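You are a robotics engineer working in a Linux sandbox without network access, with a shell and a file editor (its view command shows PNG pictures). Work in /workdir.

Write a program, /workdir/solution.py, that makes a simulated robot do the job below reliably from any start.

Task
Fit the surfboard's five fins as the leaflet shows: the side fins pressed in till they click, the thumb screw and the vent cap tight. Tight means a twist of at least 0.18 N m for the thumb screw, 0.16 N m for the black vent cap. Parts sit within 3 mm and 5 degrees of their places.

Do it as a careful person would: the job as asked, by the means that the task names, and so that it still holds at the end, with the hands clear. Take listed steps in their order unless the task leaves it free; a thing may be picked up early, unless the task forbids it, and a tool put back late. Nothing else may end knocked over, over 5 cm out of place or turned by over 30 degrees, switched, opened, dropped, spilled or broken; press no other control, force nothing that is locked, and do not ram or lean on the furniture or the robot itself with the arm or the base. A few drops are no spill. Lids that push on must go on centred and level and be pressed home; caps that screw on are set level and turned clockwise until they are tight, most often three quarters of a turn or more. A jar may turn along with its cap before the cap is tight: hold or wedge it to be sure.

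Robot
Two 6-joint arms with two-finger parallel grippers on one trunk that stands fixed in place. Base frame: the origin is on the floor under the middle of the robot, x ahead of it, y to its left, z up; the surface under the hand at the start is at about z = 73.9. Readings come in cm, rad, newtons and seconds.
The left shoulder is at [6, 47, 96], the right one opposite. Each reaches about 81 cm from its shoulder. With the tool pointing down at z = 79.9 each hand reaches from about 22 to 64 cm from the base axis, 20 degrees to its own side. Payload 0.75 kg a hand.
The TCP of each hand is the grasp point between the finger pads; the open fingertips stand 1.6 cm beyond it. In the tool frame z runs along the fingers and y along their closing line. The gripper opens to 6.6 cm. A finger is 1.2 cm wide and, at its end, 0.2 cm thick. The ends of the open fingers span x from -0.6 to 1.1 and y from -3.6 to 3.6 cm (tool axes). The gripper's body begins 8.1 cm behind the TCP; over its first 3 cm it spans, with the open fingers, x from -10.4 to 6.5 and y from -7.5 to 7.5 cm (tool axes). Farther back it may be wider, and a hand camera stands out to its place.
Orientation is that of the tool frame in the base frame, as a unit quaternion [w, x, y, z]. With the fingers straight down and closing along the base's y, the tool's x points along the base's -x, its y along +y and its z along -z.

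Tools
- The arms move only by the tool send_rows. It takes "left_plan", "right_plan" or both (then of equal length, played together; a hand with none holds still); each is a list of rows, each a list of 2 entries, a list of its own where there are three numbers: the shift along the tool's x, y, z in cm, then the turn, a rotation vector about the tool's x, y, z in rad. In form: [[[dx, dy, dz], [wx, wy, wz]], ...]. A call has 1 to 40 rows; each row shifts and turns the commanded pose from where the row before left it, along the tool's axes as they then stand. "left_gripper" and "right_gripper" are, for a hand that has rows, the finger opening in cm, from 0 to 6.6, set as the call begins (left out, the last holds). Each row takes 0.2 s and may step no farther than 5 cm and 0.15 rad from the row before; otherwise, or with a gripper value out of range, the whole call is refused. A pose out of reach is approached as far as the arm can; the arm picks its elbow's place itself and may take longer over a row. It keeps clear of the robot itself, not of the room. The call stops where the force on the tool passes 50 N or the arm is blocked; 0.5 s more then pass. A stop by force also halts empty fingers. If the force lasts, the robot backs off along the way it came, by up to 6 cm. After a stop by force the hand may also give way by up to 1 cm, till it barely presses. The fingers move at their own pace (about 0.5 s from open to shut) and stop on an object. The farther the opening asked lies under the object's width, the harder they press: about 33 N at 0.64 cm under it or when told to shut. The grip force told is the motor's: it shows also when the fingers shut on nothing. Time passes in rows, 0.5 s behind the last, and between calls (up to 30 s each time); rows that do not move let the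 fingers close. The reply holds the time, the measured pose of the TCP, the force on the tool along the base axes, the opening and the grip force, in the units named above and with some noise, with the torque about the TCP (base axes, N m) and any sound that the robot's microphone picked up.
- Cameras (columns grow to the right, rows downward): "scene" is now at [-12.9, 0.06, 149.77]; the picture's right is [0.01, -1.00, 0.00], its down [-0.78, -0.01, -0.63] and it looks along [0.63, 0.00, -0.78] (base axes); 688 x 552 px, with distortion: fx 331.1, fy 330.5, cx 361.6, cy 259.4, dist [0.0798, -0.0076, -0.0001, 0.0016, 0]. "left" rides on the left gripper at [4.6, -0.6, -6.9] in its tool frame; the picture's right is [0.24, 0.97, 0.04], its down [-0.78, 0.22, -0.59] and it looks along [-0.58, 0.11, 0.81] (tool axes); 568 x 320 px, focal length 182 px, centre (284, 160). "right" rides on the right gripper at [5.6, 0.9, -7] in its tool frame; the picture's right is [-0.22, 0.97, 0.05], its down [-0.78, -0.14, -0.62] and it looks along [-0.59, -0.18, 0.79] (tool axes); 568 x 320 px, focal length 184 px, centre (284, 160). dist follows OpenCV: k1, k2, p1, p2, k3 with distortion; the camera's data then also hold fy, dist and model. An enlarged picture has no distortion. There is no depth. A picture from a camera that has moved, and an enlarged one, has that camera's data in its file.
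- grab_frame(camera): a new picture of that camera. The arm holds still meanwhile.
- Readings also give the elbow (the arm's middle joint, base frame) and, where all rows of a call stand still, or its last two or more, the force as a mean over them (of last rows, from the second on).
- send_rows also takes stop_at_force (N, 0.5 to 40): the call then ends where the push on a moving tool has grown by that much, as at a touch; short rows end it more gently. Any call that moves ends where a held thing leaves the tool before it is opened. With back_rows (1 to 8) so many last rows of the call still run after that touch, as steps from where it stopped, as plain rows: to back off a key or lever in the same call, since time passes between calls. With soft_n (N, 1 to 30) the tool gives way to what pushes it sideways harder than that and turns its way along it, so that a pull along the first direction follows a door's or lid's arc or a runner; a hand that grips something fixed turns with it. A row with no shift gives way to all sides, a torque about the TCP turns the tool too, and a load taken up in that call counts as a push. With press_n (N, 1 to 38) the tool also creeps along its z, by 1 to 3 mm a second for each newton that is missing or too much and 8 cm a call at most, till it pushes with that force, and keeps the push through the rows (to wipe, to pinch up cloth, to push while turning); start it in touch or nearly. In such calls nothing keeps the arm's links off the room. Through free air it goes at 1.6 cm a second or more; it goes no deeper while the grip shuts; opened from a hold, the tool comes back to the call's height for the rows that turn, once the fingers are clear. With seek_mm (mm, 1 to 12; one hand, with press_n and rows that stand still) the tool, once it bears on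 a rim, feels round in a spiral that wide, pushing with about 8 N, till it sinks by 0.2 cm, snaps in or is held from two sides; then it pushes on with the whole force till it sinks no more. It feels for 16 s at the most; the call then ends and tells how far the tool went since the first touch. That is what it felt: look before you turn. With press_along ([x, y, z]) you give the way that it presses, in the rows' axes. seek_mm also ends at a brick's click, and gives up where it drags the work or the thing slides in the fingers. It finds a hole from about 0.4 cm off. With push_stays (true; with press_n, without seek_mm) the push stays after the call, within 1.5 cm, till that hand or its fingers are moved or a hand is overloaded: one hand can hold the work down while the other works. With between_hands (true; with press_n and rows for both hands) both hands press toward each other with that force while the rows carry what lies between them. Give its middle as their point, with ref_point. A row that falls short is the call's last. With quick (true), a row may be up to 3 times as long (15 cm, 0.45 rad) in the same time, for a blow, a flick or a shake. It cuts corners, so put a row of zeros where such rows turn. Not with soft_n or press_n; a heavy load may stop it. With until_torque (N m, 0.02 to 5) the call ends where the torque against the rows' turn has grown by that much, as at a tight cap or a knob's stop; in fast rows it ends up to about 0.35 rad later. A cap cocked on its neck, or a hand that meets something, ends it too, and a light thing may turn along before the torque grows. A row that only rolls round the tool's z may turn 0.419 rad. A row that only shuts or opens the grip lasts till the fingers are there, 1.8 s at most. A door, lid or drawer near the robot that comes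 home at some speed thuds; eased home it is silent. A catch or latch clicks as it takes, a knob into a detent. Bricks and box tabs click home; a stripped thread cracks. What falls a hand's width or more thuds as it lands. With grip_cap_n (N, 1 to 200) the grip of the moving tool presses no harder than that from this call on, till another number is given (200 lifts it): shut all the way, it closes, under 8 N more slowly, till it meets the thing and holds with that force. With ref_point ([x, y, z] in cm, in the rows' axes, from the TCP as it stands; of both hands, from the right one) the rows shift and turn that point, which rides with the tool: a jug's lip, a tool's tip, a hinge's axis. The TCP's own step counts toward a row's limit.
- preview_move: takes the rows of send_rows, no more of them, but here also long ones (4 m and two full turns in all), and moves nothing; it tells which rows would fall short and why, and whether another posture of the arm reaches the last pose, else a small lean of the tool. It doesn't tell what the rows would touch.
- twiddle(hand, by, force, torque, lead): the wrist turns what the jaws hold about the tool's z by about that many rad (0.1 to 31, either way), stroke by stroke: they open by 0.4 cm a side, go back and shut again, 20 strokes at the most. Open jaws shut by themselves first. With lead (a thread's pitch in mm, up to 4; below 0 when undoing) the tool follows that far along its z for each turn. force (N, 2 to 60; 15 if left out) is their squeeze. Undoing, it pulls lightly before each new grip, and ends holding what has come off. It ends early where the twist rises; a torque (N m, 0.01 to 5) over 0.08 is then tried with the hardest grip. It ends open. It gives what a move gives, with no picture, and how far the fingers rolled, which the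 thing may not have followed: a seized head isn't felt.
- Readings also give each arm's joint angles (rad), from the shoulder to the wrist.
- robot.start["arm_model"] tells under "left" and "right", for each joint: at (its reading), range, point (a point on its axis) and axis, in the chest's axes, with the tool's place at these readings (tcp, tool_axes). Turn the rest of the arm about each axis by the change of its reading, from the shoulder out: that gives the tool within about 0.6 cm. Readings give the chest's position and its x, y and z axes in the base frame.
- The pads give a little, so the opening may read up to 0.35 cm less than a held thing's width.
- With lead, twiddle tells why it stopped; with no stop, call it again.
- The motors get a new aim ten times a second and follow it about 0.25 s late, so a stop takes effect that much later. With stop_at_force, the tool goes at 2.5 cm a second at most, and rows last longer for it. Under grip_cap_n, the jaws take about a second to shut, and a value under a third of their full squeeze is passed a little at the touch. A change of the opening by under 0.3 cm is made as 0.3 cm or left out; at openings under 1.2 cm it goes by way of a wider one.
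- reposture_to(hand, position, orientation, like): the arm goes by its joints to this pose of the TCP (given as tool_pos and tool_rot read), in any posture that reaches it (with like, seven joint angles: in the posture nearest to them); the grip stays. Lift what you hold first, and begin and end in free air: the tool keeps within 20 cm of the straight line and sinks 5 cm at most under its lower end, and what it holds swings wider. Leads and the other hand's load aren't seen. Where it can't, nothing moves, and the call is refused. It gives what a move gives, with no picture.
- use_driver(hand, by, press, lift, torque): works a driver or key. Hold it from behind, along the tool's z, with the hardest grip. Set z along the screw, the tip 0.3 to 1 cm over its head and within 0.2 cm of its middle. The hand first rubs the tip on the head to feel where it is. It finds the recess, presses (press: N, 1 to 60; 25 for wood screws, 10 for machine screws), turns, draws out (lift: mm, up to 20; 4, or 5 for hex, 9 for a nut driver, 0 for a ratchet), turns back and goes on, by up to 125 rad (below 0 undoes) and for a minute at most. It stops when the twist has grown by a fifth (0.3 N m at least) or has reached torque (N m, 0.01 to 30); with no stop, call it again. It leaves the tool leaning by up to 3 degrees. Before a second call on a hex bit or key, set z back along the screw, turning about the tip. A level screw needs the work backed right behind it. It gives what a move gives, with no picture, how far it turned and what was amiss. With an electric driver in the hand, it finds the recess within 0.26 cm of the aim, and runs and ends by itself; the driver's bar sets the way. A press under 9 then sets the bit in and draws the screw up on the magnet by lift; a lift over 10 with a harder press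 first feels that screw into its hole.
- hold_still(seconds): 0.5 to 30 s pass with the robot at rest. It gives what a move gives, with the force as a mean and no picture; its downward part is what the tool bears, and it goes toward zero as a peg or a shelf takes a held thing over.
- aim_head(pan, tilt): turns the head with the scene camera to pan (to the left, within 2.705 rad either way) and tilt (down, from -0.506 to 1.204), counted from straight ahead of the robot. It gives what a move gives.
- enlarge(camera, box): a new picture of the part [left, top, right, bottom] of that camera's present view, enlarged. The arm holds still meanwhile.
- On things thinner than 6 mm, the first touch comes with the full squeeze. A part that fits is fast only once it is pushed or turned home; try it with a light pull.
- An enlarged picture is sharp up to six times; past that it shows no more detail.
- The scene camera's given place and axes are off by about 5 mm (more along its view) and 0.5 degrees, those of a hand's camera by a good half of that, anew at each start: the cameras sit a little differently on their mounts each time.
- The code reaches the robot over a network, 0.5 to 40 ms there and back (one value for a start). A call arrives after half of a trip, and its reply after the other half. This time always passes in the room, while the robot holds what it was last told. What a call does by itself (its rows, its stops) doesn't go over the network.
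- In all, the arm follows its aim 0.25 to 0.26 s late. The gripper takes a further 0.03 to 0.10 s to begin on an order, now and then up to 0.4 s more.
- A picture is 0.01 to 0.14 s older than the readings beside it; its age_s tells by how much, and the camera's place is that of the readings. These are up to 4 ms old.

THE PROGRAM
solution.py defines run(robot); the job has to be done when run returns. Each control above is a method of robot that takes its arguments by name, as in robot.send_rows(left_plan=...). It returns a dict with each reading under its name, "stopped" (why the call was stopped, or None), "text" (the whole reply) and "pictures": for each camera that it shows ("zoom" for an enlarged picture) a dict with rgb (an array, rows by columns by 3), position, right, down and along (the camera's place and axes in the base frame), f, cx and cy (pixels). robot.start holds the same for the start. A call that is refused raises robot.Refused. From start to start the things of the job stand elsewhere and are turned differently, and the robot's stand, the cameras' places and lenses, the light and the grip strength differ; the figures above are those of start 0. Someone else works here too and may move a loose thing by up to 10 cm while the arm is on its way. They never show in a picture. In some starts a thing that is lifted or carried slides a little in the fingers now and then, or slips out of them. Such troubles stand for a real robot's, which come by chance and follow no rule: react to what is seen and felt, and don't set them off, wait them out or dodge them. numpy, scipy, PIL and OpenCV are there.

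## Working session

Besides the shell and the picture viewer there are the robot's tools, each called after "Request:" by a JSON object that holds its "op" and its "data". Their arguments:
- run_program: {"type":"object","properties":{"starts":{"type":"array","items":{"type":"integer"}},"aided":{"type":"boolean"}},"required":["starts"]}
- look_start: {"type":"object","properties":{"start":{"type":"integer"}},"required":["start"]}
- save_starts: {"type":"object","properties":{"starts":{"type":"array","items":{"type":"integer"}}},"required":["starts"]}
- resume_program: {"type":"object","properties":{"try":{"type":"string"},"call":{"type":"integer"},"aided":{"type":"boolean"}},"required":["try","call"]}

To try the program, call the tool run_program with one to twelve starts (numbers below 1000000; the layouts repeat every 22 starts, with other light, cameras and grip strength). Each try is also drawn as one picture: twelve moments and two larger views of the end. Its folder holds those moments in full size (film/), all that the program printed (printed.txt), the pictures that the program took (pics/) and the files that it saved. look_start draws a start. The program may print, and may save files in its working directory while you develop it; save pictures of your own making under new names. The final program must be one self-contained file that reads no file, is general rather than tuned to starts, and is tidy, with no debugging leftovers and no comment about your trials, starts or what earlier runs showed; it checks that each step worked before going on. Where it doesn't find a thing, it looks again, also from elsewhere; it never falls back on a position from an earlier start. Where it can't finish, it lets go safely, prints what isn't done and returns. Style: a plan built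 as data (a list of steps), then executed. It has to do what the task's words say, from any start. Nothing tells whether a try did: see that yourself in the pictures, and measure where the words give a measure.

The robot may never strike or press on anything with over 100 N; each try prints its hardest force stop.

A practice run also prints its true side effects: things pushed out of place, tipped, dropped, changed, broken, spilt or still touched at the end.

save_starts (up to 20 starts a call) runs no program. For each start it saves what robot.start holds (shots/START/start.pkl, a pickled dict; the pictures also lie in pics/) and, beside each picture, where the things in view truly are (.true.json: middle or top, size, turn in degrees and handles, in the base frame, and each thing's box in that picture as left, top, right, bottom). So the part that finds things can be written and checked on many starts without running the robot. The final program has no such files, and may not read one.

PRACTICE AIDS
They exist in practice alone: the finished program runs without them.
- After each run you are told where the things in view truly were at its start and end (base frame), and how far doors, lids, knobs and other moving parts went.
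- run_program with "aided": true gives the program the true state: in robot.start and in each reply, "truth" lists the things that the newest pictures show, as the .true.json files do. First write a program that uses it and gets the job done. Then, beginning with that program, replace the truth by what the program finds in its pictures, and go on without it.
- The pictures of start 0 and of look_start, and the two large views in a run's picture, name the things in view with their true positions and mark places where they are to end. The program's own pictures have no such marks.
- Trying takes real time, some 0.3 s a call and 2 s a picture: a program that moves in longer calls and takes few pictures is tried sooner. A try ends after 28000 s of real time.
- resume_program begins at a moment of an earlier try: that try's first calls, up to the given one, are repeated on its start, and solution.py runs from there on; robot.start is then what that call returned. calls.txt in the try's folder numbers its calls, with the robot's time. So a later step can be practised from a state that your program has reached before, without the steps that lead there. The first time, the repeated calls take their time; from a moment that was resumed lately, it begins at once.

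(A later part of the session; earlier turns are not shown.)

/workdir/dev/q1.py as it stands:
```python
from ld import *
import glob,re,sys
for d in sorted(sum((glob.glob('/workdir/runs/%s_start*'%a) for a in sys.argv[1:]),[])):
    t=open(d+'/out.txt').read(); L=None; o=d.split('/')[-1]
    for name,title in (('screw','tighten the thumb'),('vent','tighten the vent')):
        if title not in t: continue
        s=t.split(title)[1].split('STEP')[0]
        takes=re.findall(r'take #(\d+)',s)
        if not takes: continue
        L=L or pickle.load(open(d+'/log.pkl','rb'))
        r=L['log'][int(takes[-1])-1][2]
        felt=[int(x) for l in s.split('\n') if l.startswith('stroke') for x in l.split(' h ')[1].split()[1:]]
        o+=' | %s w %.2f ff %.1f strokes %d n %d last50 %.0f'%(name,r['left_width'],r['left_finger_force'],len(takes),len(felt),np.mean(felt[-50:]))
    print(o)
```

Request:
{"op": "run_program", "data": {"starts": [72,80,81,83,88,89,91,92,93,94,95,96]}}

```text
start 72: the program ran to its end; ended at 1601 s after 1106 calls; force stops 0; side effects: none; picture: runs/042_start72/film.png
truly, at the start (base frame, cm): red centre fin middle [61.5, -5.2, 83.9], turned -88.0 degrees; orange fin middle [35.7, -8.4, 82.8], turned -88.0 degrees; orange fin middle [42.1, -8.2, 82.8], turned -88.0 degrees; yellow fin middle [48.4, -7.6, 81.4], turned -88.0 degrees; yellow fin middle [54.7, -7.4, 81.4], turned -88.0 degrees; thumb screw middle [54.7, -26.0, 77.7], turned -73.0 degrees; black vent cap middle [60.6, -28.2, 77.7], turned -154.0 degrees; fin holder middle [48.4, -6.6, 76.4], turned -88.0 degrees; screw holder middle [57.6, -27.1, 76.2], turned -111.0 degrees
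truly, at the end (base frame, cm): red centre fin middle [51.5, 17.6, 90.7], turned -88.0 degrees; orange fin middle [35.2, 33.3, 89.6], turned -88.0 degrees; orange fin middle [66.9, 34.3, 89.6], turned -88.0 degrees; yellow fin middle [39.6, 20.0, 88.2], turned -88.0 degrees; yellow fin middle [63.2, 20.7, 88.2], turned -88.0 degrees; thumb screw middle [51.2, 27.3, 85.1], turned -44.0 degrees; black vent cap middle [50.8, 41.5, 84.7], turned -175.0 degrees
DONE

start 80: the program ran to its end; ended at 1692 s after 1157 calls; force stops 0; side effects: none; picture: runs/042_start80/film.png
truly, at the start (base frame, cm): red centre fin middle [57.8, 0.0, 83.2], turned -74.0 degrees; orange fin middle [35.5, -8.6, 82.2], turned -74.0 degrees; orange fin middle [41.1, -7.0, 82.2], turned -74.0 degrees; yellow fin middle [46.7, -5.1, 80.9], turned -74.0 degrees; yellow fin middle [52.3, -3.4, 80.9], turned -74.0 degrees; thumb screw middle [42.4, -24.3, 77.5], turned 21.0 degrees; black vent cap middle [48.1, -25.7, 77.5], turned -1.0 degrees; fin holder middle [46.4, -4.1, 76.2], turned -74.0 degrees; screw holder middle [45.3, -25.0, 76.1], turned -104.0 degrees
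truly, at the end (base frame, cm): red centre fin middle [50.3, 16.8, 89.4], turned -91.0 degrees; orange fin middle [35.8, 31.9, 88.5], turned -90.0 degrees; orange fin middle [65.0, 31.6, 88.5], turned -91.0 degrees; yellow fin middle [39.4, 19.5, 87.2], turned -90.0 degrees; yellow fin middle [61.2, 19.3, 87.2], turned -91.0 degrees; thumb screw middle [50.4, 25.7, 84.3], turned -83.0 degrees; black vent cap middle [50.5, 38.9, 83.9], turned -163.0 degrees; screw holder middle [45.5, -24.8, 76.1], turned -104.0 degrees
bring the screw holder within reach: something has slipped out of the right hand
put the screw holder back: something has slipped out of the right hand
DONE

start 81: the program ran to its end; ended at 1561 s after 1037 calls; force stops 0; side effects: none; picture: runs/042_start81/film.png
truly, at the start (base frame, cm): red centre fin middle [62.3, -9.8, 82.3], turned -102.0 degrees; orange fin middle [38.6, -6.8, 81.3], turned -102.0 degrees; orange fin middle [44.3, -8.0, 81.3], turned -102.0 degrees; yellow fin middle [50.1, -9.0, 80.0], turned -102.0 degrees; yellow fin middle [55.7, -10.2, 80.0], turned -102.0 degrees; thumb screw middle [43.0, -26.0, 76.6], turned 43.0 degrees; black vent cap middle [48.3, -23.8, 76.6], turned -30.0 degrees; screw holder middle [45.7, -24.9, 75.3], turned -68.0 degrees; fin holder middle [50.3, -8.0, 75.4], turned -102.0 degrees
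truly, at the end (base frame, cm): red centre fin middle [55.0, 18.5, 88.5], turned -93.0 degrees; orange fin middle [41.2, 34.1, 87.5], turned -93.0 degrees; orange fin middle [70.3, 32.7, 87.5], turned -93.0 degrees; yellow fin middle [44.3, 21.6, 86.2], turned -93.0 degrees; yellow fin middle [66.0, 20.6, 86.2], turned -93.0 degrees; thumb screw middle [55.5, 27.4, 83.4], turned -34.0 degrees; black vent cap middle [56.1, 40.4, 83.1], turned 129.0 degrees; screw holder middle [45.9, -24.7, 75.3], turned -69.0 degrees
DONE

start 83: the program ran to its end; ended at 1978 s after 1263 calls; force stops 0; side effects: none; picture: runs/042_start83/film.png
truly, at the start (base frame, cm): red centre fin middle [54.7, -1.8, 83.1], turned -84.0 degrees; orange fin middle [31.2, -6.4, 82.1], turned -84.0 degrees; orange fin middle [37.0, -5.8, 82.1], turned -84.0 degrees; yellow fin middle [42.8, -4.9, 80.8], turned -84.0 degrees; yellow fin middle [48.6, -4.2, 80.8], turned -84.0 degrees; thumb screw middle [45.0, -22.9, 77.4], turned -148.0 degrees; black vent cap middle [50.8, -21.8, 77.4], turned 152.0 degrees; fin holder middle [42.7, -3.9, 76.1], turned -84.0 degrees; screw holder middle [47.9, -22.4, 76.0], turned -80.0 degrees; leaflet middle [71.5, -13.6, 88.6], turned -96.0 degrees
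truly, at the end (base frame, cm): red centre fin middle [51.9, 18.7, 89.3], turned -90.0 degrees; orange fin middle [37.4, 33.7, 88.3], turned -90.0 degrees; orange fin middle [66.7, 33.5, 88.3], turned -90.0 degrees; yellow fin middle [41.0, 21.3, 87.0], turned -90.0 degrees; yellow fin middle [62.9, 21.2, 87.0], turned -90.0 degrees; thumb screw middle [52.0, 27.6, 84.2], turned -32.0 degrees; black vent cap middle [52.1, 40.7, 83.8], turned 108.0 degrees; screw holder middle [48.0, -22.1, 76.0], turned -79.0 degrees
DONE

start 88: the program ran to its end; ended at 1476 s after 996 calls; force stops 0; side effects: none; picture: runs/042_start88/film.png
truly, at the start (base frame, cm): red centre fin middle [54.3, 4.2, 81.8], turned -90.0 degrees; orange fin middle [31.4, 2.2, 80.9], turned -90.0 degrees; orange fin middle [37.0, 2.2, 80.9], turned -90.0 degrees; yellow fin middle [42.6, 2.5, 79.6], turned -90.0 degrees; yellow fin middle [48.2, 2.5, 79.6], turned -90.0 degrees; thumb screw middle [29.5, -14.4, 76.4], turned -139.0 degrees; black vent cap middle [34.9, -12.8, 76.4], turned 54.0 degrees; screw holder middle [32.2, -13.6, 75.0], turned -73.0 degrees; fin holder middle [42.6, 3.4, 75.1], turned -90.0 degrees
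truly, at the end (base frame, cm): red centre fin middle [48.5, 24.4, 87.8], turned -88.0 degrees; orange fin middle [33.7, 38.1, 86.9], turned -87.0 degrees; orange fin middle [61.8, 39.5, 86.9], turned -87.0 degrees; yellow fin middle [37.9, 26.4, 85.7], turned -87.0 degrees; yellow fin middle [58.8, 27.5, 85.7], turned -87.0 degrees; thumb screw middle [48.1, 33.0, 82.9], turned -172.0 degrees; black vent cap middle [47.4, 45.6, 82.6], turned -80.0 degrees; screw holder middle [32.2, -13.6, 75.0], turned -71.0 degrees
DONE

start 89: the program ran to its end; ended at 2039 s after 1316 calls; force stops 0; side effects: none; picture: runs/042_start89/film.png
truly, at the start (base frame, cm): red centre fin middle [54.8, -4.9, 81.4], turned -89.0 degrees; orange fin middle [31.9, -7.3, 80.4], turned -89.0 degrees; orange fin middle [37.5, -7.2, 80.4], turned -89.0 degrees; yellow fin middle [43.1, -6.8, 79.2], turned -89.0 degrees; yellow fin middle [48.8, -6.7, 79.2], turned -89.0 degrees; thumb screw middle [48.5, -23.2, 75.9], turned -1.0 degrees; black vent cap middle [53.1, -20.0, 75.9], turned 69.0 degrees; fin holder middle [43.1, -5.9, 74.7], turned -89.0 degrees; screw holder middle [50.8, -21.6, 74.6], turned -55.0 degrees
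truly, at the end (base frame, cm): red centre fin middle [49.1, 21.1, 87.4], turned -88.0 degrees; orange fin middle [34.4, 34.9, 86.5], turned -87.0 degrees; orange fin middle [62.5, 36.1, 86.5], turned -88.0 degrees; yellow fin middle [38.5, 23.2, 85.2], turned -88.0 degrees; yellow fin middle [59.5, 24.0, 85.2], turned -88.0 degrees; thumb screw middle [48.7, 29.7, 82.5], turned 84.0 degrees; black vent cap middle [48.2, 42.4, 82.1], turned -11.0 degrees; screw holder middle [50.7, -21.5, 74.6], turned -55.0 degrees
DONE

start 91: the program ran to its end; ended at 1549 s after 1046 calls; force stops 0; side effects: none; picture: runs/042_start91/film.png
truly, at the start (base frame, cm): red centre fin middle [59.4, -8.5, 82.2], turned -94.0 degrees; orange fin middle [34.5, -8.8, 81.2], turned -94.0 degrees; orange fin middle [40.6, -9.2, 81.2], turned -94.0 degrees; yellow fin middle [46.6, -9.4, 79.8], turned -94.0 degrees; yellow fin middle [52.7, -9.8, 79.8], turned -94.0 degrees; thumb screw middle [32.6, -23.1, 76.3], turned -63.0 degrees; black vent cap middle [38.5, -24.4, 76.3], turned -124.0 degrees; screw holder middle [35.6, -23.7, 74.9], turned -102.0 degrees; fin holder middle [46.7, -8.4, 75.0], turned -94.0 degrees
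truly, at the end (base frame, cm): red centre fin middle [52.7, 16.2, 88.7], turned -93.0 degrees; orange fin middle [38.3, 32.4, 87.7], turned -93.0 degrees; orange fin middle [68.6, 30.9, 87.7], turned -93.0 degrees; yellow fin middle [41.5, 19.4, 86.3], turned -93.0 degrees; yellow fin middle [64.1, 18.3, 86.3], turned -92.0 degrees; thumb screw middle [53.1, 25.4, 83.4], turned -178.0 degrees; black vent cap middle [53.8, 39.0, 83.0], turned 129.0 degrees; screw holder middle [35.8, -23.7, 74.9], turned -102.0 degrees
DONE

start 92: the program ran to its end; ended at 1530 s after 1027 calls; force stops 0; side effects: none; picture: runs/042_start92/film.png
truly, at the start (base frame, cm): red centre fin middle [59.9, -1.1, 81.7], turned -70.0 degrees; orange fin middle [37.1, -11.6, 80.7], turned -70.0 degrees; orange fin middle [42.9, -9.5, 80.7], turned -70.0 degrees; yellow fin middle [48.5, -7.2, 79.3], turned -70.0 degrees; yellow fin middle [54.3, -5.1, 79.3], turned -70.0 degrees; thumb screw middle [42.1, -28.6, 75.7], turned -75.0 degrees; black vent cap middle [48.1, -29.6, 75.7], turned 87.0 degrees; fin holder middle [48.2, -6.2, 74.4], turned -70.0 degrees; screw holder middle [45.1, -29.1, 74.3], turned -100.0 degrees
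truly, at the end (base frame, cm): red centre fin middle [50.6, 16.2, 88.2], turned -92.0 degrees; orange fin middle [36.0, 32.4, 87.2], turned -92.0 degrees; orange fin middle [66.5, 31.2, 87.2], turned -92.0 degrees; yellow fin middle [39.3, 19.3, 85.9], turned -92.0 degrees; yellow fin middle [62.1, 18.4, 85.9], turned -92.0 degrees; thumb screw middle [51.0, 25.5, 82.9], turned 29.0 degrees; black vent cap middle [51.5, 39.2, 82.5], turned 80.0 degrees; screw holder middle [45.0, -29.1, 74.3], turned -100.0 degrees
set the thumb screw in: something has slipped out of the left hand
DONE

start 93: the program ran to its end; ended at 1580 s after 1045 calls; force stops 0; side effects: none; picture: runs/042_start93/film.png
truly, at the start (base frame, cm): red centre fin middle [61.9, -7.4, 81.6], turned -106.0 degrees; orange fin middle [38.6, -2.9, 80.6], turned -107.0 degrees; orange fin middle [44.2, -4.5, 80.6], turned -106.0 degrees; yellow fin middle [49.8, -5.8, 79.3], turned -106.0 degrees; yellow fin middle [55.3, -7.4, 79.3], turned -106.0 degrees; thumb screw middle [36.0, -23.2, 75.9], turned 149.0 degrees; black vent cap middle [41.5, -25.2, 75.9], turned -148.0 degrees; screw holder middle [38.8, -24.2, 74.6], turned -110.0 degrees; fin holder middle [50.1, -4.9, 74.7], turned -106.0 degrees
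truly, at the end (base frame, cm): red centre fin middle [49.8, 20.5, 87.7], turned -86.0 degrees; orange fin middle [34.2, 34.1, 86.8], turned -85.0 degrees; orange fin middle [63.0, 36.4, 86.8], turned -85.0 degrees; yellow fin middle [38.8, 22.2, 85.5], turned -85.0 degrees; yellow fin middle [60.3, 23.9, 85.5], turned -85.0 degrees; thumb screw middle [49.1, 29.3, 82.7], turned 9.0 degrees; black vent cap middle [48.0, 42.3, 82.3], turned -164.0 degrees; screw holder middle [38.8, -24.2, 74.6], turned -110.0 degrees
DONE

start 94: the program ran to its end; ended at 1416 s after 939 calls; force stops 0; side effects: none; picture: runs/042_start94/film.png
truly, at the start (base frame, cm): red centre fin middle [61.5, -5.2, 83.9], turned -88.0 degrees; orange fin middle [35.7, -8.4, 82.8], turned -88.0 degrees; orange fin middle [42.1, -8.2, 82.8], turned -88.0 degrees; yellow fin middle [48.4, -7.6, 81.4], turned -88.0 degrees; yellow fin middle [54.7, -7.4, 81.4], turned -88.0 degrees; thumb screw middle [54.7, -26.0, 77.7], turned -73.0 degrees; black vent cap middle [60.6, -28.3, 77.7], turned -154.0 degrees; fin holder middle [48.4, -6.6, 76.4], turned -88.0 degrees; screw holder middle [57.6, -27.1, 76.2], turned -111.0 degrees
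truly, at the end (base frame, cm): red centre fin middle [51.5, 17.6, 90.7], turned -89.0 degrees; orange fin middle [35.2, 33.3, 89.6], turned -88.0 degrees; orange fin middle [66.9, 34.2, 89.6], turned -88.0 degrees; yellow fin middle [39.6, 20.0, 88.2], turned -88.0 degrees; yellow fin middle [63.2, 20.7, 88.2], turned -88.0 degrees; thumb screw middle [51.2, 27.3, 85.1], turned -28.0 degrees; black vent cap middle [50.8, 41.5, 84.7], turned -165.0 degrees
DONE

start 95: the program ran to its end; ended at 1452 s after 963 calls; force stops 0; side effects: none; picture: runs/042_start95/film.png
truly, at the start (base frame, cm): red centre fin middle [60.4, -10.7, 82.7], turned -106.0 degrees; orange fin middle [36.2, -6.1, 81.6], turned -106.0 degrees; orange fin middle [42.0, -7.7, 81.6], turned -106.0 degrees; yellow fin middle [47.8, -9.0, 80.3], turned -106.0 degrees; yellow fin middle [53.6, -10.7, 80.3], turned -106.0 degrees; thumb screw middle [47.2, -23.7, 76.8], turned 169.0 degrees; black vent cap middle [53.1, -24.8, 76.8], turned 167.0 degrees; screw holder middle [50.2, -24.3, 75.4], turned -101.0 degrees; fin holder middle [48.1, -8.1, 75.5], turned -106.0 degrees
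truly, at the end (base frame, cm): red centre fin middle [51.3, 16.0, 89.1], turned -90.0 degrees; orange fin middle [36.2, 31.3, 88.1], turned -90.0 degrees; orange fin middle [66.2, 31.5, 88.1], turned -90.0 degrees; yellow fin middle [40.1, 18.6, 86.7], turned -90.0 degrees; yellow fin middle [62.5, 18.8, 86.7], turned -90.0 degrees; thumb screw middle [51.2, 25.2, 83.8], turned -157.0 degrees; black vent cap middle [51.1, 38.7, 83.4], turned 151.0 degrees; screw holder middle [50.2, -24.1, 75.4], turned -101.0 degrees
DONE

start 96: the program ran to its end; ended at 1545 s after 1020 calls; force stops 0; side effects: none; picture: runs/042_start96/film.png
truly, at the start (base frame, cm): red centre fin middle [58.3, -10.2, 82.6], turned -103.0 degrees; orange fin middle [33.2, -6.8, 81.5], turned -103.0 degrees; orange fin middle [39.2, -8.2, 81.5], turned -103.0 degrees; yellow fin middle [45.3, -9.2, 80.1], turned -103.0 degrees; yellow fin middle [51.3, -10.6, 80.1], turned -103.0 degrees; thumb screw middle [39.7, -25.3, 76.5], turned -10.0 degrees; black vent cap middle [45.2, -28.3, 76.5], turned -110.0 degrees; screw holder middle [42.5, -26.8, 75.1], turned -119.0 degrees; fin holder middle [45.5, -8.2, 75.2], turned -103.0 degrees; leaflet middle [74.0, -16.6, 87.8], turned -95.0 degrees
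truly, at the end (base frame, cm): red centre fin middle [50.9, 18.5, 89.2], turned -94.0 degrees; orange fin middle [36.7, 35.4, 88.1], turned -94.0 degrees; orange fin middle [67.5, 33.1, 88.1], turned -94.0 degrees; yellow fin middle [39.6, 22.1, 86.7], turned -94.0 degrees; yellow fin middle [62.6, 20.4, 86.7], turned -94.0 degrees; thumb screw middle [51.6, 27.9, 83.7], turned -22.0 degrees; black vent cap middle [52.6, 41.8, 83.4], turned -3.0 degrees; screw holder middle [42.4, -26.6, 75.1], turned -119.0 degrees
DONE
```

```bash
cd /workdir && cp -r src src_042 && cd dev && cat sm.sh && ./sm.sh 042 | cut -c1-260; python q1.py 042 | cut -c1-200
```

```text
#!/bin/bash
# per-step call counts
for d in /workdir/runs/$1_start*; do echo -n "${d##*start}: "; grep -E '^(STEP|TROUBLE)' $d/out.txt | awk '{n=substr($2,2); if(NR>1) printf "%d ", n-p; if($1=="TROUBLE") printf "T "; p=n}'; echo; done
72: 5 20 22 104 3 44 59 222 55 102 44 86 24 73 21 83 24 92 
80: 6 23 22 102 3 20 T 48 50 279 56 107 22 T 49 80 22 75 3 78 25 84 
81: 5 23 22 84 3 46 48 250 43 110 35 96 19 73 3 73 23 78 
83: 7 22 22 76 3 41 53 516 55 124 35 70 3 73 3 73 18 66 
88: 5 21 22 71 3 41 54 256 52 85 35 78 25 67 24 76 3 75 
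89: 5 24 22 70 3 38 42 519 46 212 41 74 3 66 3 72 3 70 
91: 5 21 22 82 3 43 51 257 51 119 38 90 21 70 3 75 22 70 
92: 6 20 22 95 3 42 19 T 64 208 45 112 38 80 24 70 3 78 19 76 
93: 5 23 22 82 3 42 56 256 49 124 36 74 3 106 3 82 3 73 
94: 5 20 22 101 3 37 40 205 52 107 36 74 3 68 3 77 3 80 
95: 7 24 22 77 3 42 51 247 45 110 34 77 3 71 3 66 3 75 
96: 6 22 22 76 3 31 57 252 60 101 38 77 3 76 3 89 22 79 
042_start72 | screw w 2.48 ff 33.0 strokes 7 n 113 last50 34 | vent w 2.75 ff 32.9 strokes 4 n 38 last50 43
042_start80 | screw w 2.27 ff 32.8 strokes 9 n 141 last50 35 | vent w 2.52 ff 32.9 strokes 4 n 48 last50 34
042_start81 | screw w 2.25 ff 32.7 strokes 9 n 127 last50 35 | vent w 2.50 ff 33.5 strokes 4 n 49 last50 34
042_start83 | screw w 2.26 ff 30.7 strokes 15 n 306 last50 23 | vent w 2.52 ff 31.4 strokes 5 n 61 last50 32
042_start88 | screw w 2.16 ff 32.0 strokes 8 n 142 last50 35 | vent w 2.41 ff 31.4 strokes 3 n 43 last50 38
042_start89 | screw w 2.17 ff 30.1 strokes 13 n 339 last50 21 | vent w 2.45 ff 30.1 strokes 6 n 115 last50 29
042_start91 | screw w 2.38 ff 32.2 strokes 8 n 126 last50 34 | vent w 2.63 ff 32.6 strokes 5 n 38 last50 43
042_start92 | screw w 2.39 ff 33.4 strokes 7 n 106 last50 35 | vent w 2.65 ff 32.9 strokes 4 n 49 last50 34
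042_start93 | screw w 2.23 ff 32.7 strokes 9 n 129 last50 35 | vent w 2.52 ff 33.4 strokes 5 n 42 last50 39
042_start94 | screw w 2.49 ff 32.6 strokes 7 n 106 last50 35 | vent w 2.74 ff 33.0 strokes 4 n 51 last50 33
042_start95 | screw w 2.33 ff 32.8 strokes 9 n 116 last50 35 | vent w 2.62 ff 33.1 strokes 4 n 52 last50 33
042_start96 | screw w 2.42 ff 32.6 strokes 10 n 104 last50 35 | vent w 2.68 ff 32.7 strokes 4 n 49 last50 34
```

```bash
cd /workdir && grep -n -A40 "STEP.*set the thumb screw in" runs/042_start92/out.txt | cut -c1-200 | head -60; ls runs/042_start92 | head -30
```

```text
45:STEP #188 set the thumb screw in
46-take #206 screw left [ 0.19 -0.02 1.2 ][-108.2 -0.2 179.9] 2.38
47-#207 send_rows ['stopped in row 11 (left hand): the held thing left the tool; the commanded pose is now the measured one']
48-TROUBLE #207 something has slipped out of the left hand ['insert', 'pick', 'move', 'follow', 'drive']
49-take #243 screw left [0.24 0.03 1.21][-108.3 -0.4 180. ] 2.36
50-held #251 screw slid [ 0.06 -0.08 -0.09][ 0.1 -0. 0. ] local [ 0.01 -0.06 -0.03] 41 [0.63 0.47] [0.67 0.49]
51-#262 f 0 [-0.05 0.07 0.31][0.1 0.1 0.1] F [-1 1 1]
52-#263 f 0 [-0.05 0.05 0.02][ 0.2 0.3 -0. ] F [-1 1 2]
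53-#264 f 0 [ 0.01 0.03 -0.21][0.1 0. 0.1] F [1 0 2]
54-#265 f 0 [ 0.03 0.02 -0.42][0.1 0. 0.1] F [0 0 1]
55-#266 f 0 [ 0.07 0.02 -0.7 ][0.1 0. 0.1] F [0 0 2]
56-#267 f 0 [ 0.04 0.01 -0.96][0.1 0. 0.1] F [1 0 1]
57-sink screw True 0.96
58-#268 f 0 [ 0.02 0.03 -1.08][0.1 0. 0.1] F [0 0 4]
59-#269 f 0 [ 0.02 0.03 -1.08][0.1 0. 0.1] F [-1 0 6]
60-sink screw False 1.08
61-STEP #271 tighten the thumb screw
62-take #277 screw left [ 0.15 -0. 1.28][ -41.9 0. -179.9] 2.36
63-stroke 5.72 [ 0.18 -0.03 1.2 ] h 1.96
64-take #293 screw left [ 0.17 -0.02 1.19][-42.2 -0. 179.9] 2.36
65-stroke 5.73 [ 0.18 -0.02 1.11] h 1.89
66-take #309 screw left [ 0.2 -0.03 1.21][-41.9 0.1 179.9] 2.36
67-stroke 5.72 [ 0.19 -0.04 1.13] h 1.79
68-take #325 screw left [ 0.25 -0.04 1.18][ -42.1 0.1 -179.9] 2.36
69-stroke 5.71 [0.28 0. 1.11] h 1.72
70-take #341 screw left [ 0.17 -0.03 1.22][ -41.4 0. -179.9] 2.36
71-stroke 5.73 [ 0.18 -0.03 1.14] h 1.66
72-take #353 screw left [ 0.2 -0.06 1.11][ -42.1 0.2 -179.8] 2.38
73-#355 send_rows ['stopped in row 25 (left hand): the torque grew by the amount asked; the commanded pose is now the measured one']
74-stroke 3.34 [0.23 0.04 1.1 ] h 1.58 13 10 13 9 9 13 10 14 13 16 9 18 16 18 16 15 20 17 22 17 21 19 21 20 20 24 21 19 23 21 24 19 21 18 24 20 25 19 24 24 20 20 29 24 23 25 25 28 22 24 26 31 24 26 28
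75-take #428 screw left [ 0.25 -0.03 0.85][ -41.1 -0.1 -180. ] 2.39
76-stroke 0.61 [ 0.25 -0.05 0.88] h 1.56 27 25 29 29 34 35 28 32 31 36 31 30 34 38 37 28 35 38 35 36 33 36 38 34 39 37 34 38 37 37 42 33 36 37 37 36 37 38 40 35 41 39 38 42 36 39
77-STEP #479 set the vent cap in
78-take #502 vent left [0.34 0.09 1.16][-48. 0.2 179.8] 2.67
79-held #511 vent slid [-0.04 -0.05 0.01][ 0. 0. -0.] local [-0.03 -0.02 0.04] 41 [0.58 0.36] [0.53 0.44]
80-#518 f 0 [ 0.05 -0.03 0.06][-0. 0.2 0. ] F [0 1 0]
81-#519 f 0 [ 0.05 -0.03 -0.2 ][-0. 0.1 -0.1] F [1 0 2]
82-#520 f 0 [ 0.02 -0.04 -0.44][-0. 0.1 -0.1] F [ 1 -1 2]
83-#521 f 0 [ 0.03 -0. -0.67][ 0. 0.2 -0.2] F [-1 0 4]
84-sink vent True 0.67
85-#522 f 0 [ 0.04 0. -0.69][ 0. 0.2 -0.1] F [-2 0 12]
calls.txt
ck_1024_press_the_near_front_f.bin
ck_143_seat_the_red_centre_fi.bin
ck_146_bring_the_screw_holder.bin
ck_188_set_the_thumb_screw_in.bin
ck_271_tighten_the_thumb_scre.bin
ck_479_set_the_vent_cap_in.bin
ck_48_set_the_red_centre_fin.bin
ck_524_tighten_the_vent_cap.bin
ck_636_put_the_screw_holder_b.bin
ck_674_set_the_far_rear_fin_i.bin
ck_754_press_the_far_rear_fin.bin
ck_778_set_the_near_rear_fin_.bin
ck_848_press_the_near_rear_fi.bin
ck_851_set_the_far_front_fin_.bin
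ck_929_press_the_far_front_fi.bin
ck_948_set_the_near_front_fin.bin
film
film.png
log.pkl
out.txt
pics
printed.txt
solution.py
```

View /workdir/runs/042_start92/film.png

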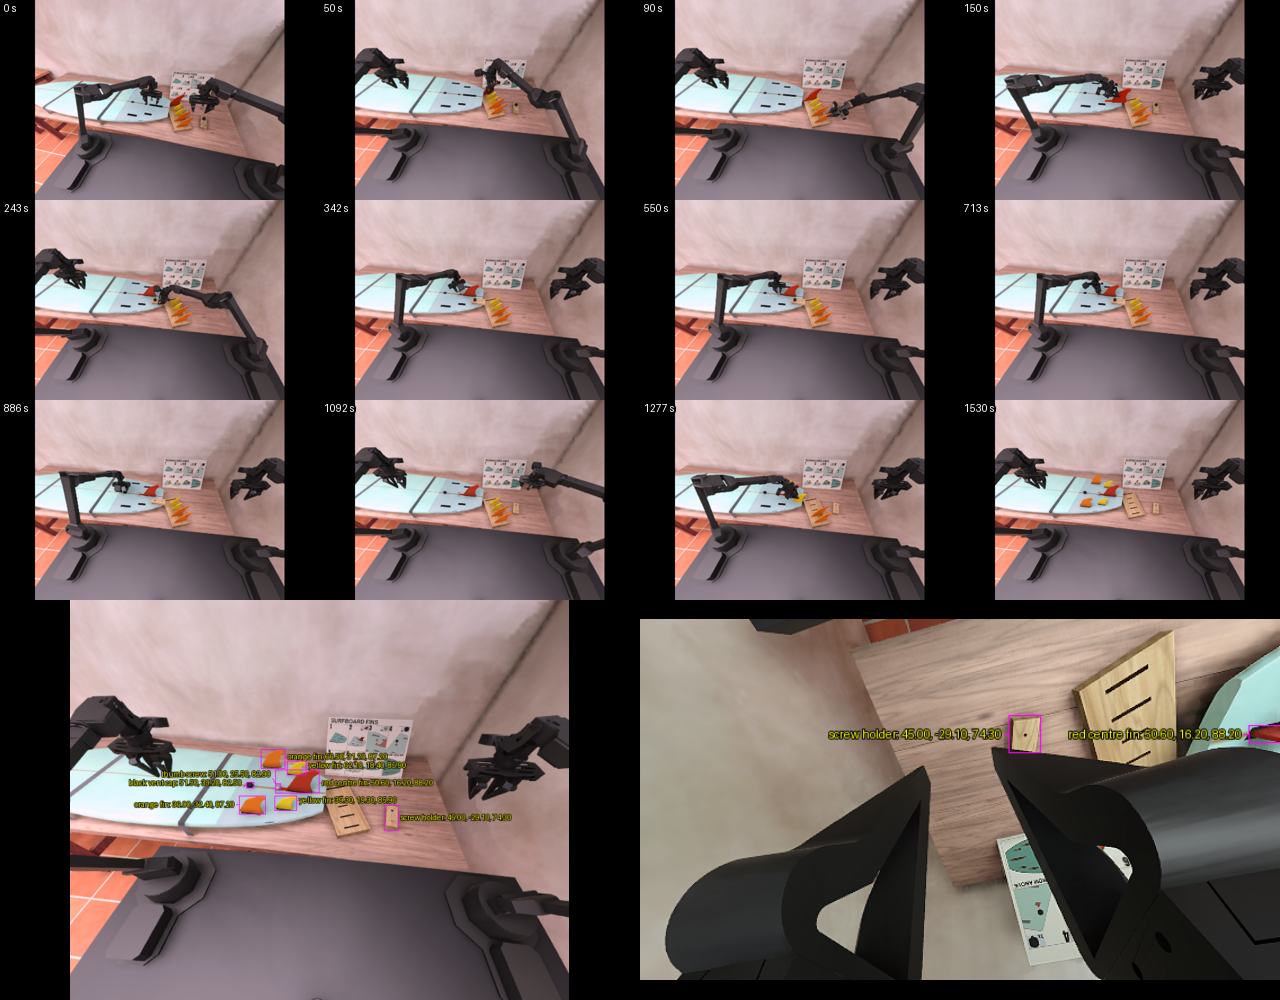

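Request:
{"op": "run_program", "data": {"starts": [97,98,99,100,101,102,103,104,105,106,107,108]}}

```text
start 97: the program ran to its end; ended at 1783 s after 1154 calls; force stops 0; side effects: none; picture: runs/043_start97/film.png
truly, at the start (base frame, cm): red centre fin middle [55.2, -2.9, 82.1], turned -111.0 degrees; orange fin middle [31.8, 3.9, 81.1], turned -111.0 degrees; orange fin middle [37.4, 1.7, 81.1], turned -111.0 degrees; yellow fin middle [43.0, -0.1, 79.8], turned -111.0 degrees; yellow fin middle [48.5, -2.3, 79.8], turned -111.0 degrees; thumb screw middle [51.8, -26.5, 76.4], turned 115.0 degrees; black vent cap middle [56.6, -23.0, 76.4], turned 94.0 degrees; fin holder middle [43.4, 0.8, 75.1], turned -111.0 degrees; screw holder middle [54.2, -24.8, 75.0], turned -53.0 degrees
truly, at the end (base frame, cm): red centre fin middle [48.3, 21.6, 88.5], turned -84.0 degrees; orange fin middle [31.9, 35.0, 87.5], turned -84.0 degrees; orange fin middle [61.4, 38.3, 87.5], turned -84.0 degrees; yellow fin middle [37.0, 23.0, 86.2], turned -84.0 degrees; yellow fin middle [59.0, 25.4, 86.2], turned -84.0 degrees; thumb screw middle [47.3, 30.6, 83.3], turned 74.0 degrees; black vent cap middle [45.9, 43.8, 82.9], turned -38.0 degrees; screw holder middle [54.7, -24.8, 75.0], turned -53.0 degrees
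DONE

start 98: the program ran to its end; ended at 1467 s after 995 calls; force stops 0; side effects: none; picture: runs/043_start98/film.png
truly, at the start (base frame, cm): red centre fin middle [60.9, -4.4, 82.4], turned -86.0 degrees; orange fin middle [35.7, -8.2, 81.3], turned -86.0 degrees; orange fin middle [41.9, -7.8, 81.3], turned -86.0 degrees; yellow fin middle [48.1, -7.1, 79.9], turned -86.0 degrees; yellow fin middle [54.3, -6.7, 79.9], turned -86.0 degrees; thumb screw middle [45.0, -27.1, 76.3], turned 153.0 degrees; black vent cap middle [50.5, -30.0, 76.3], turned 155.0 degrees; fin holder middle [48.0, -6.0, 75.0], turned -86.0 degrees; screw holder middle [47.8, -28.5, 74.9], turned -119.0 degrees
truly, at the end (base frame, cm): red centre fin middle [52.4, 18.2, 89.0], turned -90.0 degrees; orange fin middle [36.6, 33.9, 88.0], turned -89.0 degrees; orange fin middle [67.7, 34.4, 88.0], turned -89.0 degrees; yellow fin middle [40.7, 20.8, 86.6], turned -89.0 degrees; yellow fin middle [64.0, 21.2, 86.6], turned -90.0 degrees; thumb screw middle [52.3, 27.7, 83.6], turned 0.0 degrees; black vent cap middle [52.1, 41.7, 83.2], turned 23.0 degrees; screw holder middle [47.9, -28.3, 74.9], turned -118.0 degrees
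DONE

start 99: the program ran to its end; ended at 1626 s after 1093 calls; force stops 0; side effects: none; picture: runs/043_start99/film.png
truly, at the start (base frame, cm): red centre fin middle [57.5, -1.8, 81.7], turned -84.0 degrees; orange fin middle [34.1, -6.3, 80.7], turned -84.0 degrees; orange fin middle [39.9, -5.7, 80.7], turned -84.0 degrees; yellow fin middle [45.6, -4.8, 79.4], turned -82.0 degrees; yellow fin middle [51.4, -4.2, 79.4], turned -84.0 degrees; thumb screw middle [50.2, -23.9, 76.0], turned 44.0 degrees; black vent cap middle [56.0, -23.6, 76.0], turned 67.0 degrees; fin holder middle [45.5, -3.9, 74.7], turned -84.0 degrees; screw holder middle [53.1, -23.8, 74.6], turned -86.0 degrees
truly, at the end (base frame, cm): red centre fin middle [53.1, 18.2, 87.9], turned -92.0 degrees; orange fin middle [38.9, 33.4, 86.9], turned -91.0 degrees; orange fin middle [68.0, 32.8, 86.9], turned -91.0 degrees; yellow fin middle [42.3, 21.0, 85.6], turned -91.0 degrees; yellow fin middle [64.1, 20.6, 85.6], turned -91.0 degrees; thumb screw middle [53.3, 27.1, 82.8], turned -155.0 degrees; black vent cap middle [53.6, 40.2, 82.4], turned 126.0 degrees; screw holder middle [53.5, -23.8, 74.6], turned -86.0 degrees
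DONE

start 100: the program ran to its end; ended at 1848 s after 1185 calls; force stops 0; side effects: none; picture: runs/043_start100/film.png
truly, at the start (base frame, cm): red centre fin middle [52.4, -1.6, 81.1], turned -85.0 degrees; orange fin middle [29.3, -5.5, 80.1], turned -85.0 degrees; orange fin middle [35.0, -5.1, 80.1], turned -85.0 degrees; yellow fin middle [40.7, -4.3, 78.9], turned -85.0 degrees; yellow fin middle [46.3, -3.9, 78.9], turned -85.0 degrees; thumb screw middle [45.7, -16.1, 75.6], turned 103.0 degrees; black vent cap middle [51.3, -17.2, 75.6], turned 171.0 degrees; fin holder middle [40.6, -3.4, 74.3], turned -85.0 degrees; screw holder middle [48.5, -16.6, 74.2], turned -101.0 degrees
truly, at the end (base frame, cm): red centre fin middle [47.5, 27.6, 87.2], turned -86.0 degrees; orange fin middle [32.3, 41.3, 86.3], turned -86.0 degrees; orange fin middle [60.8, 43.1, 86.3], turned -87.0 degrees; yellow fin middle [36.7, 29.5, 85.0], turned -86.0 degrees; yellow fin middle [57.9, 30.8, 85.0], turned -87.0 degrees; thumb screw middle [46.9, 36.3, 82.2], turned 147.0 degrees; black vent cap middle [46.1, 49.1, 81.9], turned -52.0 degrees; screw holder middle [48.7, -19.4, 74.2], turned -86.0 degrees
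DONE

start 101: the program ran to its end; ended at 1601 s after 1083 calls; force stops 0; side effects: none; picture: runs/043_start101/film.png
truly, at the start (base frame, cm): red centre fin middle [62.0, -7.9, 81.2], turned -90.0 degrees; orange fin middle [39.2, -10.1, 80.2], turned -90.0 degrees; orange fin middle [44.8, -10.1, 80.2], turned -90.0 degrees; yellow fin middle [50.4, -9.7, 79.0], turned -90.0 degrees; yellow fin middle [56.0, -9.7, 79.0], turned -90.0 degrees; thumb screw middle [46.3, -24.4, 75.7], turned -52.0 degrees; black vent cap middle [51.6, -22.8, 75.7], turned -126.0 degrees; screw holder middle [48.9, -23.6, 74.4], turned -73.0 degrees; fin holder middle [50.4, -8.8, 74.5], turned -90.0 degrees
truly, at the end (base frame, cm): red centre fin middle [50.7, 14.3, 87.1], turned -85.0 degrees; orange fin middle [35.5, 27.3, 86.2], turned -85.0 degrees; orange fin middle [63.3, 29.7, 86.2], turned -85.0 degrees; yellow fin middle [40.1, 15.8, 84.9], turned -85.0 degrees; yellow fin middle [60.8, 17.6, 84.9], turned -85.0 degrees; thumb screw middle [49.9, 22.8, 82.2], turned 86.0 degrees; black vent cap middle [48.8, 35.3, 81.9], turned 93.0 degrees; screw holder middle [49.2, -23.3, 74.4], turned -73.0 degrees
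DONE

start 102: the program ran to its end; ended at 1543 s after 1042 calls; force stops 0; side effects: none; picture: runs/043_start102/film.png
truly, at the start (base frame, cm): red centre fin middle [57.8, 0.0, 83.2], turned -74.0 degrees; orange fin middle [35.5, -8.6, 82.2], turned -74.0 degrees; orange fin middle [41.1, -7.0, 82.2], turned -74.0 degrees; yellow fin middle [46.7, -5.1, 80.9], turned -74.0 degrees; yellow fin middle [52.3, -3.4, 80.9], turned -74.0 degrees; thumb screw middle [42.4, -24.3, 77.5], turned 21.0 degrees; black vent cap middle [48.1, -25.7, 77.5], turned -1.0 degrees; screw holder middle [45.3, -25.0, 76.1], turned -104.0 degrees; fin holder middle [46.4, -4.1, 76.2], turned -74.0 degrees
truly, at the end (base frame, cm): red centre fin middle [50.3, 16.9, 89.4], turned -90.0 degrees; orange fin middle [35.8, 31.9, 88.5], turned -90.0 degrees; orange fin middle [65.0, 31.6, 88.5], turned -91.0 degrees; yellow fin middle [39.4, 19.5, 87.2], turned -91.0 degrees; yellow fin middle [61.2, 19.3, 87.2], turned -91.0 degrees; thumb screw middle [50.4, 25.7, 84.3], turned -84.0 degrees; black vent cap middle [50.5, 38.9, 83.9], turned 153.0 degrees; screw holder middle [45.3, -24.8, 76.1], turned -103.0 degrees
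DONE

start 103: the program ran to its end; ended at 1664 s after 1168 calls; force stops 0; side effects: none; picture: runs/043_start103/film.png
truly, at the start (base frame, cm): red centre fin middle [62.3, -9.8, 82.3], turned -102.0 degrees; orange fin middle [38.6, -6.8, 81.3], turned -102.0 degrees; orange fin middle [44.3, -8.0, 81.3], turned -102.0 degrees; yellow fin middle [50.1, -9.0, 80.0], turned -102.0 degrees; yellow fin middle [55.7, -10.2, 80.0], turned -102.0 degrees; thumb screw middle [43.0, -26.0, 76.6], turned 43.0 degrees; black vent cap middle [48.3, -23.8, 76.6], turned -30.0 degrees; fin holder middle [50.3, -8.0, 75.4], turned -102.0 degrees; screw holder middle [45.7, -24.9, 75.3], turned -68.0 degrees
truly, at the end (base frame, cm): red centre fin middle [55.0, 18.5, 88.5], turned -92.0 degrees; orange fin middle [41.2, 34.1, 87.5], turned -93.0 degrees; orange fin middle [70.3, 32.7, 87.5], turned -93.0 degrees; yellow fin middle [44.3, 21.6, 86.2], turned -93.0 degrees; yellow fin middle [66.0, 20.6, 86.2], turned -93.0 degrees; thumb screw middle [55.5, 27.4, 83.4], turned -32.0 degrees; black vent cap middle [56.1, 40.4, 83.1], turned -42.0 degrees; screw holder middle [45.8, -24.9, 75.3], turned -68.0 degrees
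set the far front fin in: the orange fin does not go into its box
DONE

start 104: the program ran to its end; ended at 1924 s after 1261 calls; force stops 0; side effects: none; picture: runs/043_start104/film.png
truly, at the start (base frame, cm): red centre fin middle [55.9, -2.7, 82.8], turned -89.0 degrees; orange fin middle [32.5, -5.3, 81.8], turned -89.0 degrees; orange fin middle [38.2, -5.1, 81.8], turned -89.0 degrees; yellow fin middle [44.0, -4.7, 80.5], turned -89.0 degrees; yellow fin middle [49.7, -4.6, 80.5], turned -89.0 degrees; thumb screw middle [32.6, -27.1, 77.2], turned -162.0 degrees; black vent cap middle [38.0, -29.2, 77.2], turned 168.0 degrees; screw holder middle [35.3, -28.2, 75.9], turned -111.0 degrees; fin holder middle [44.0, -3.8, 76.0], turned -89.0 degrees
truly, at the end (base frame, cm): red centre fin middle [50.8, 16.1, 89.0], turned -90.0 degrees; orange fin middle [36.4, 30.9, 88.0], turned -90.0 degrees; orange fin middle [65.2, 30.9, 88.0], turned -90.0 degrees; yellow fin middle [40.1, 18.7, 86.7], turned -90.0 degrees; yellow fin middle [61.5, 18.7, 86.7], turned -90.0 degrees; thumb screw middle [50.8, 24.9, 83.9], turned -131.0 degrees; black vent cap middle [50.8, 37.9, 83.6], turned -55.0 degrees; screw holder middle [35.4, -28.2, 75.9], turned -111.0 degrees
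DONE

start 105: the program ran to its end; ended at 1591 s after 1073 calls; force stops 0; side effects: none; picture: runs/043_start105/film.png
truly, at the start (base frame, cm): red centre fin middle [54.7, -1.8, 83.1], turned -84.0 degrees; orange fin middle [31.2, -6.4, 82.1], turned -84.0 degrees; orange fin middle [37.0, -5.8, 82.1], turned -84.0 degrees; yellow fin middle [42.8, -4.8, 80.8], turned -84.0 degrees; yellow fin middle [48.6, -4.2, 80.8], turned -84.0 degrees; thumb screw middle [45.0, -22.9, 77.4], turned -148.0 degrees; black vent cap middle [50.8, -21.8, 77.4], turned 152.0 degrees; screw holder middle [47.9, -22.3, 76.0], turned -80.0 degrees; fin holder middle [42.7, -3.9, 76.1], turned -84.0 degrees; leaflet middle [71.5, -13.6, 88.6], turned -96.0 degrees
truly, at the end (base frame, cm): red centre fin middle [51.9, 18.7, 89.3], turned -90.0 degrees; orange fin middle [37.4, 33.7, 88.3], turned -90.0 degrees; orange fin middle [66.7, 33.5, 88.3], turned -90.0 degrees; yellow fin middle [41.0, 21.3, 87.0], turned -90.0 degrees; yellow fin middle [62.9, 21.2, 87.0], turned -90.0 degrees; thumb screw middle [52.0, 27.6, 84.2], turned -64.0 degrees; black vent cap middle [52.1, 40.7, 83.8], turned 108.0 degrees; screw holder middle [47.9, -22.3, 76.0], turned -80.0 degrees
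put the screw holder back: something has slipped out of the right hand
DONE

start 106: the program ran to its end; ended at 1499 s after 967 calls; force stops 0; side effects: none; picture: runs/043_start106/film.png
truly, at the start (base frame, cm): red centre fin middle [57.8, 0.1, 82.5], turned -83.0 degrees; orange fin middle [32.1, -5.1, 81.4], turned -83.0 degrees; orange fin middle [38.4, -4.4, 81.4], turned -83.0 degrees; yellow fin middle [44.8, -3.3, 80.0], turned -83.0 degrees; yellow fin middle [51.1, -2.6, 80.0], turned -83.0 degrees; thumb screw middle [34.8, -21.0, 76.3], turned 161.0 degrees; black vent cap middle [40.3, -17.7, 76.3], turned 62.0 degrees; screw holder middle [37.6, -19.3, 74.8], turned -59.0 degrees; fin holder middle [44.6, -2.3, 74.9], turned -83.0 degrees
truly, at the end (base frame, cm): red centre fin middle [48.5, 22.5, 89.3], turned -83.0 degrees; orange fin middle [30.7, 36.8, 88.3], turned -83.0 degrees; orange fin middle [62.5, 40.6, 88.3], turned -83.0 degrees; yellow fin middle [36.4, 23.9, 86.8], turned -83.0 degrees; yellow fin middle [60.1, 26.7, 86.8], turned -83.0 degrees; thumb screw middle [47.4, 32.2, 83.7], turned 50.0 degrees; black vent cap middle [45.7, 46.4, 83.3], turned 48.0 degrees; screw holder middle [37.8, -19.2, 74.8], turned -59.0 degrees
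DONE

start 107: the program ran to its end; ended at 1717 s after 1140 calls; force stops 0; side effects: none; picture: runs/043_start107/film.png
truly, at the start (base frame, cm): red centre fin middle [60.4, -6.2, 83.1], turned -90.0 degrees; orange fin middle [36.3, -8.3, 82.1], turned -90.0 degrees; orange fin middle [42.2, -8.3, 82.1], turned -90.0 degrees; yellow fin middle [48.1, -8.0, 80.8], turned -90.0 degrees; yellow fin middle [54.0, -8.0, 80.8], turned -90.0 degrees; thumb screw middle [39.7, -20.4, 77.4], turned 160.0 degrees; black vent cap middle [45.1, -22.9, 77.4], turned 56.0 degrees; fin holder middle [48.1, -7.0, 76.1], turned -90.0 degrees; screw holder middle [42.4, -21.6, 76.0], turned -115.0 degrees
truly, at the end (base frame, cm): red centre fin middle [52.1, 21.3, 89.4], turned -88.0 degrees; orange fin middle [36.7, 35.7, 88.4], turned -88.0 degrees; orange fin middle [66.1, 37.0, 88.4], turned -87.0 degrees; yellow fin middle [41.0, 23.4, 87.1], turned -87.0 degrees; yellow fin middle [62.9, 24.4, 87.1], turned -88.0 degrees; thumb screw middle [51.7, 30.2, 84.2], turned 91.0 degrees; black vent cap middle [51.1, 43.5, 83.9], turned -101.0 degrees; screw holder middle [42.5, -24.3, 76.0], turned -99.0 degrees
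put the screw holder back: something has slipped out of the right hand
DONE

start 108: the program ran to its end; ended at 1550 s after 1012 calls; force stops 0; side effects: none; picture: runs/043_start108/film.png
truly, at the start (base frame, cm): red centre fin middle [62.7, -15.9, 80.9], turned -122.0 degrees; orange fin middle [42.5, -5.5, 79.9], turned -122.0 degrees; orange fin middle [47.2, -8.5, 79.9], turned -122.0 degrees; yellow fin middle [52.0, -11.2, 78.7], turned -122.0 degrees; yellow fin middle [56.7, -14.1, 78.7], turned -122.0 degrees; thumb screw middle [38.4, -30.2, 75.5], turned -175.0 degrees; black vent cap middle [43.8, -29.3, 75.5], turned 166.0 degrees; screw holder middle [41.1, -29.7, 74.2], turned -81.0 degrees; fin holder middle [52.5, -10.4, 74.3], turned -122.0 degrees
truly, at the end (base frame, cm): red centre fin middle [51.4, 14.0, 86.8], turned -94.0 degrees; orange fin middle [38.7, 29.1, 85.9], turned -94.0 degrees; orange fin middle [66.3, 27.1, 85.9], turned -94.0 degrees; yellow fin middle [41.3, 17.2, 84.7], turned -94.0 degrees; yellow fin middle [61.9, 15.7, 84.7], turned -95.0 degrees; thumb screw middle [52.1, 22.4, 82.0], turned 5.0 degrees; black vent cap middle [52.9, 34.9, 81.6], turned -175.0 degrees; screw holder middle [41.5, -29.6, 74.2], turned -81.0 degrees
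DONE
```

```bash
cd /workdir/dev && ./sm.sh 043 | cut -c1-260; python q1.py 043 | cut -c1-200; grep -h "^final" ../runs/04[23]_*/out.txt | grep -v centre | awk '{print $NF}' | sort | uniq -c
```

```text
100: 6 24 22 66 3 70 45 438 40 137 41 70 3 73 3 71 3 67 
101: 6 24 22 114 3 41 54 280 55 84 40 75 3 83 3 91 23 79 
102: 5 23 22 98 3 36 46 254 68 90 42 80 3 79 3 87 24 76 
103: 6 22 22 84 3 39 52 274 46 109 34 78 21 67 3 138 T 79 16 72 
104: 6 23 22 77 3 40 52 469 47 165 44 74 3 78 3 80 3 69 
105: 5 21 22 75 3 37 54 279 51 112 29 T 39 85 3 71 3 81 20 80 
106: 6 22 22 102 3 33 44 237 45 111 38 81 3 66 3 70 3 75 
107: 6 24 22 77 3 67 58 344 54 90 25 T 54 82 3 72 3 75 3 75 
108: 5 23 22 69 3 35 61 274 45 110 34 75 3 78 3 76 18 75 
97: 5 21 22 73 3 42 47 450 41 103 39 79 3 73 3 71 3 73 
98: 5 21 22 98 3 36 57 217 43 104 48 81 3 75 3 78 22 76 
99: 7 21 22 99 3 45 50 255 53 112 39 81 21 82 18 78 24 80 
043_start100 | screw w 2.21 ff 32.9 strokes 11 n 285 last50 22 | vent w 2.48 ff 32.7 strokes 5 n 66 last50 33
043_start101 | screw w 2.16 ff 32.6 strokes 9 n 135 last50 35 | vent w 2.39 ff 33.3 strokes 3 n 39 last50 42
043_start102 | screw w 2.27 ff 32.9 strokes 9 n 122 last50 35 | vent w 2.52 ff 33.3 strokes 4 n 37 last50 44
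043_start103 | screw w 2.24 ff 33.0 strokes 9 n 130 last50 35 | vent w 2.51 ff 32.6 strokes 4 n 48 last50 34
043_start104 | screw w 2.24 ff 32.8 strokes 11 n 312 last50 23 | vent w 2.48 ff 33.1 strokes 5 n 86 last50 31
043_start105 | screw w 2.26 ff 31.4 strokes 10 n 126 last50 35 | vent w 2.54 ff 30.9 strokes 4 n 56 last50 33
043_start106 | screw w 2.51 ff 33.6 strokes 10 n 94 last50 35 | vent w 2.76 ff 32.9 strokes 4 n 50 last50 33
043_start107 | screw w 2.29 ff 33.2 strokes 11 n 193 last50 32 | vent w 2.54 ff 32.5 strokes 3 n 38 last50 42
043_start108 | screw w 2.16 ff 33.0 strokes 9 n 139 last50 35 | vent w 2.38 ff 33.4 strokes 4 n 45 last50 36
043_start97 | screw w 2.30 ff 33.3 strokes 11 n 287 last50 21 | vent w 2.56 ff 33.2 strokes 3 n 57 last50 33
043_start98 | screw w 2.45 ff 32.7 strokes 8 n 100 last50 35 | vent w 2.70 ff 33.1 strokes 4 n 43 last50 38
043_start99 | screw w 2.26 ff 33.2 strokes 9 n 118 last50 35 | vent w 2.53 ff 32.8 strokes 4 n 47 last50 35
     26 False
     96 True
```

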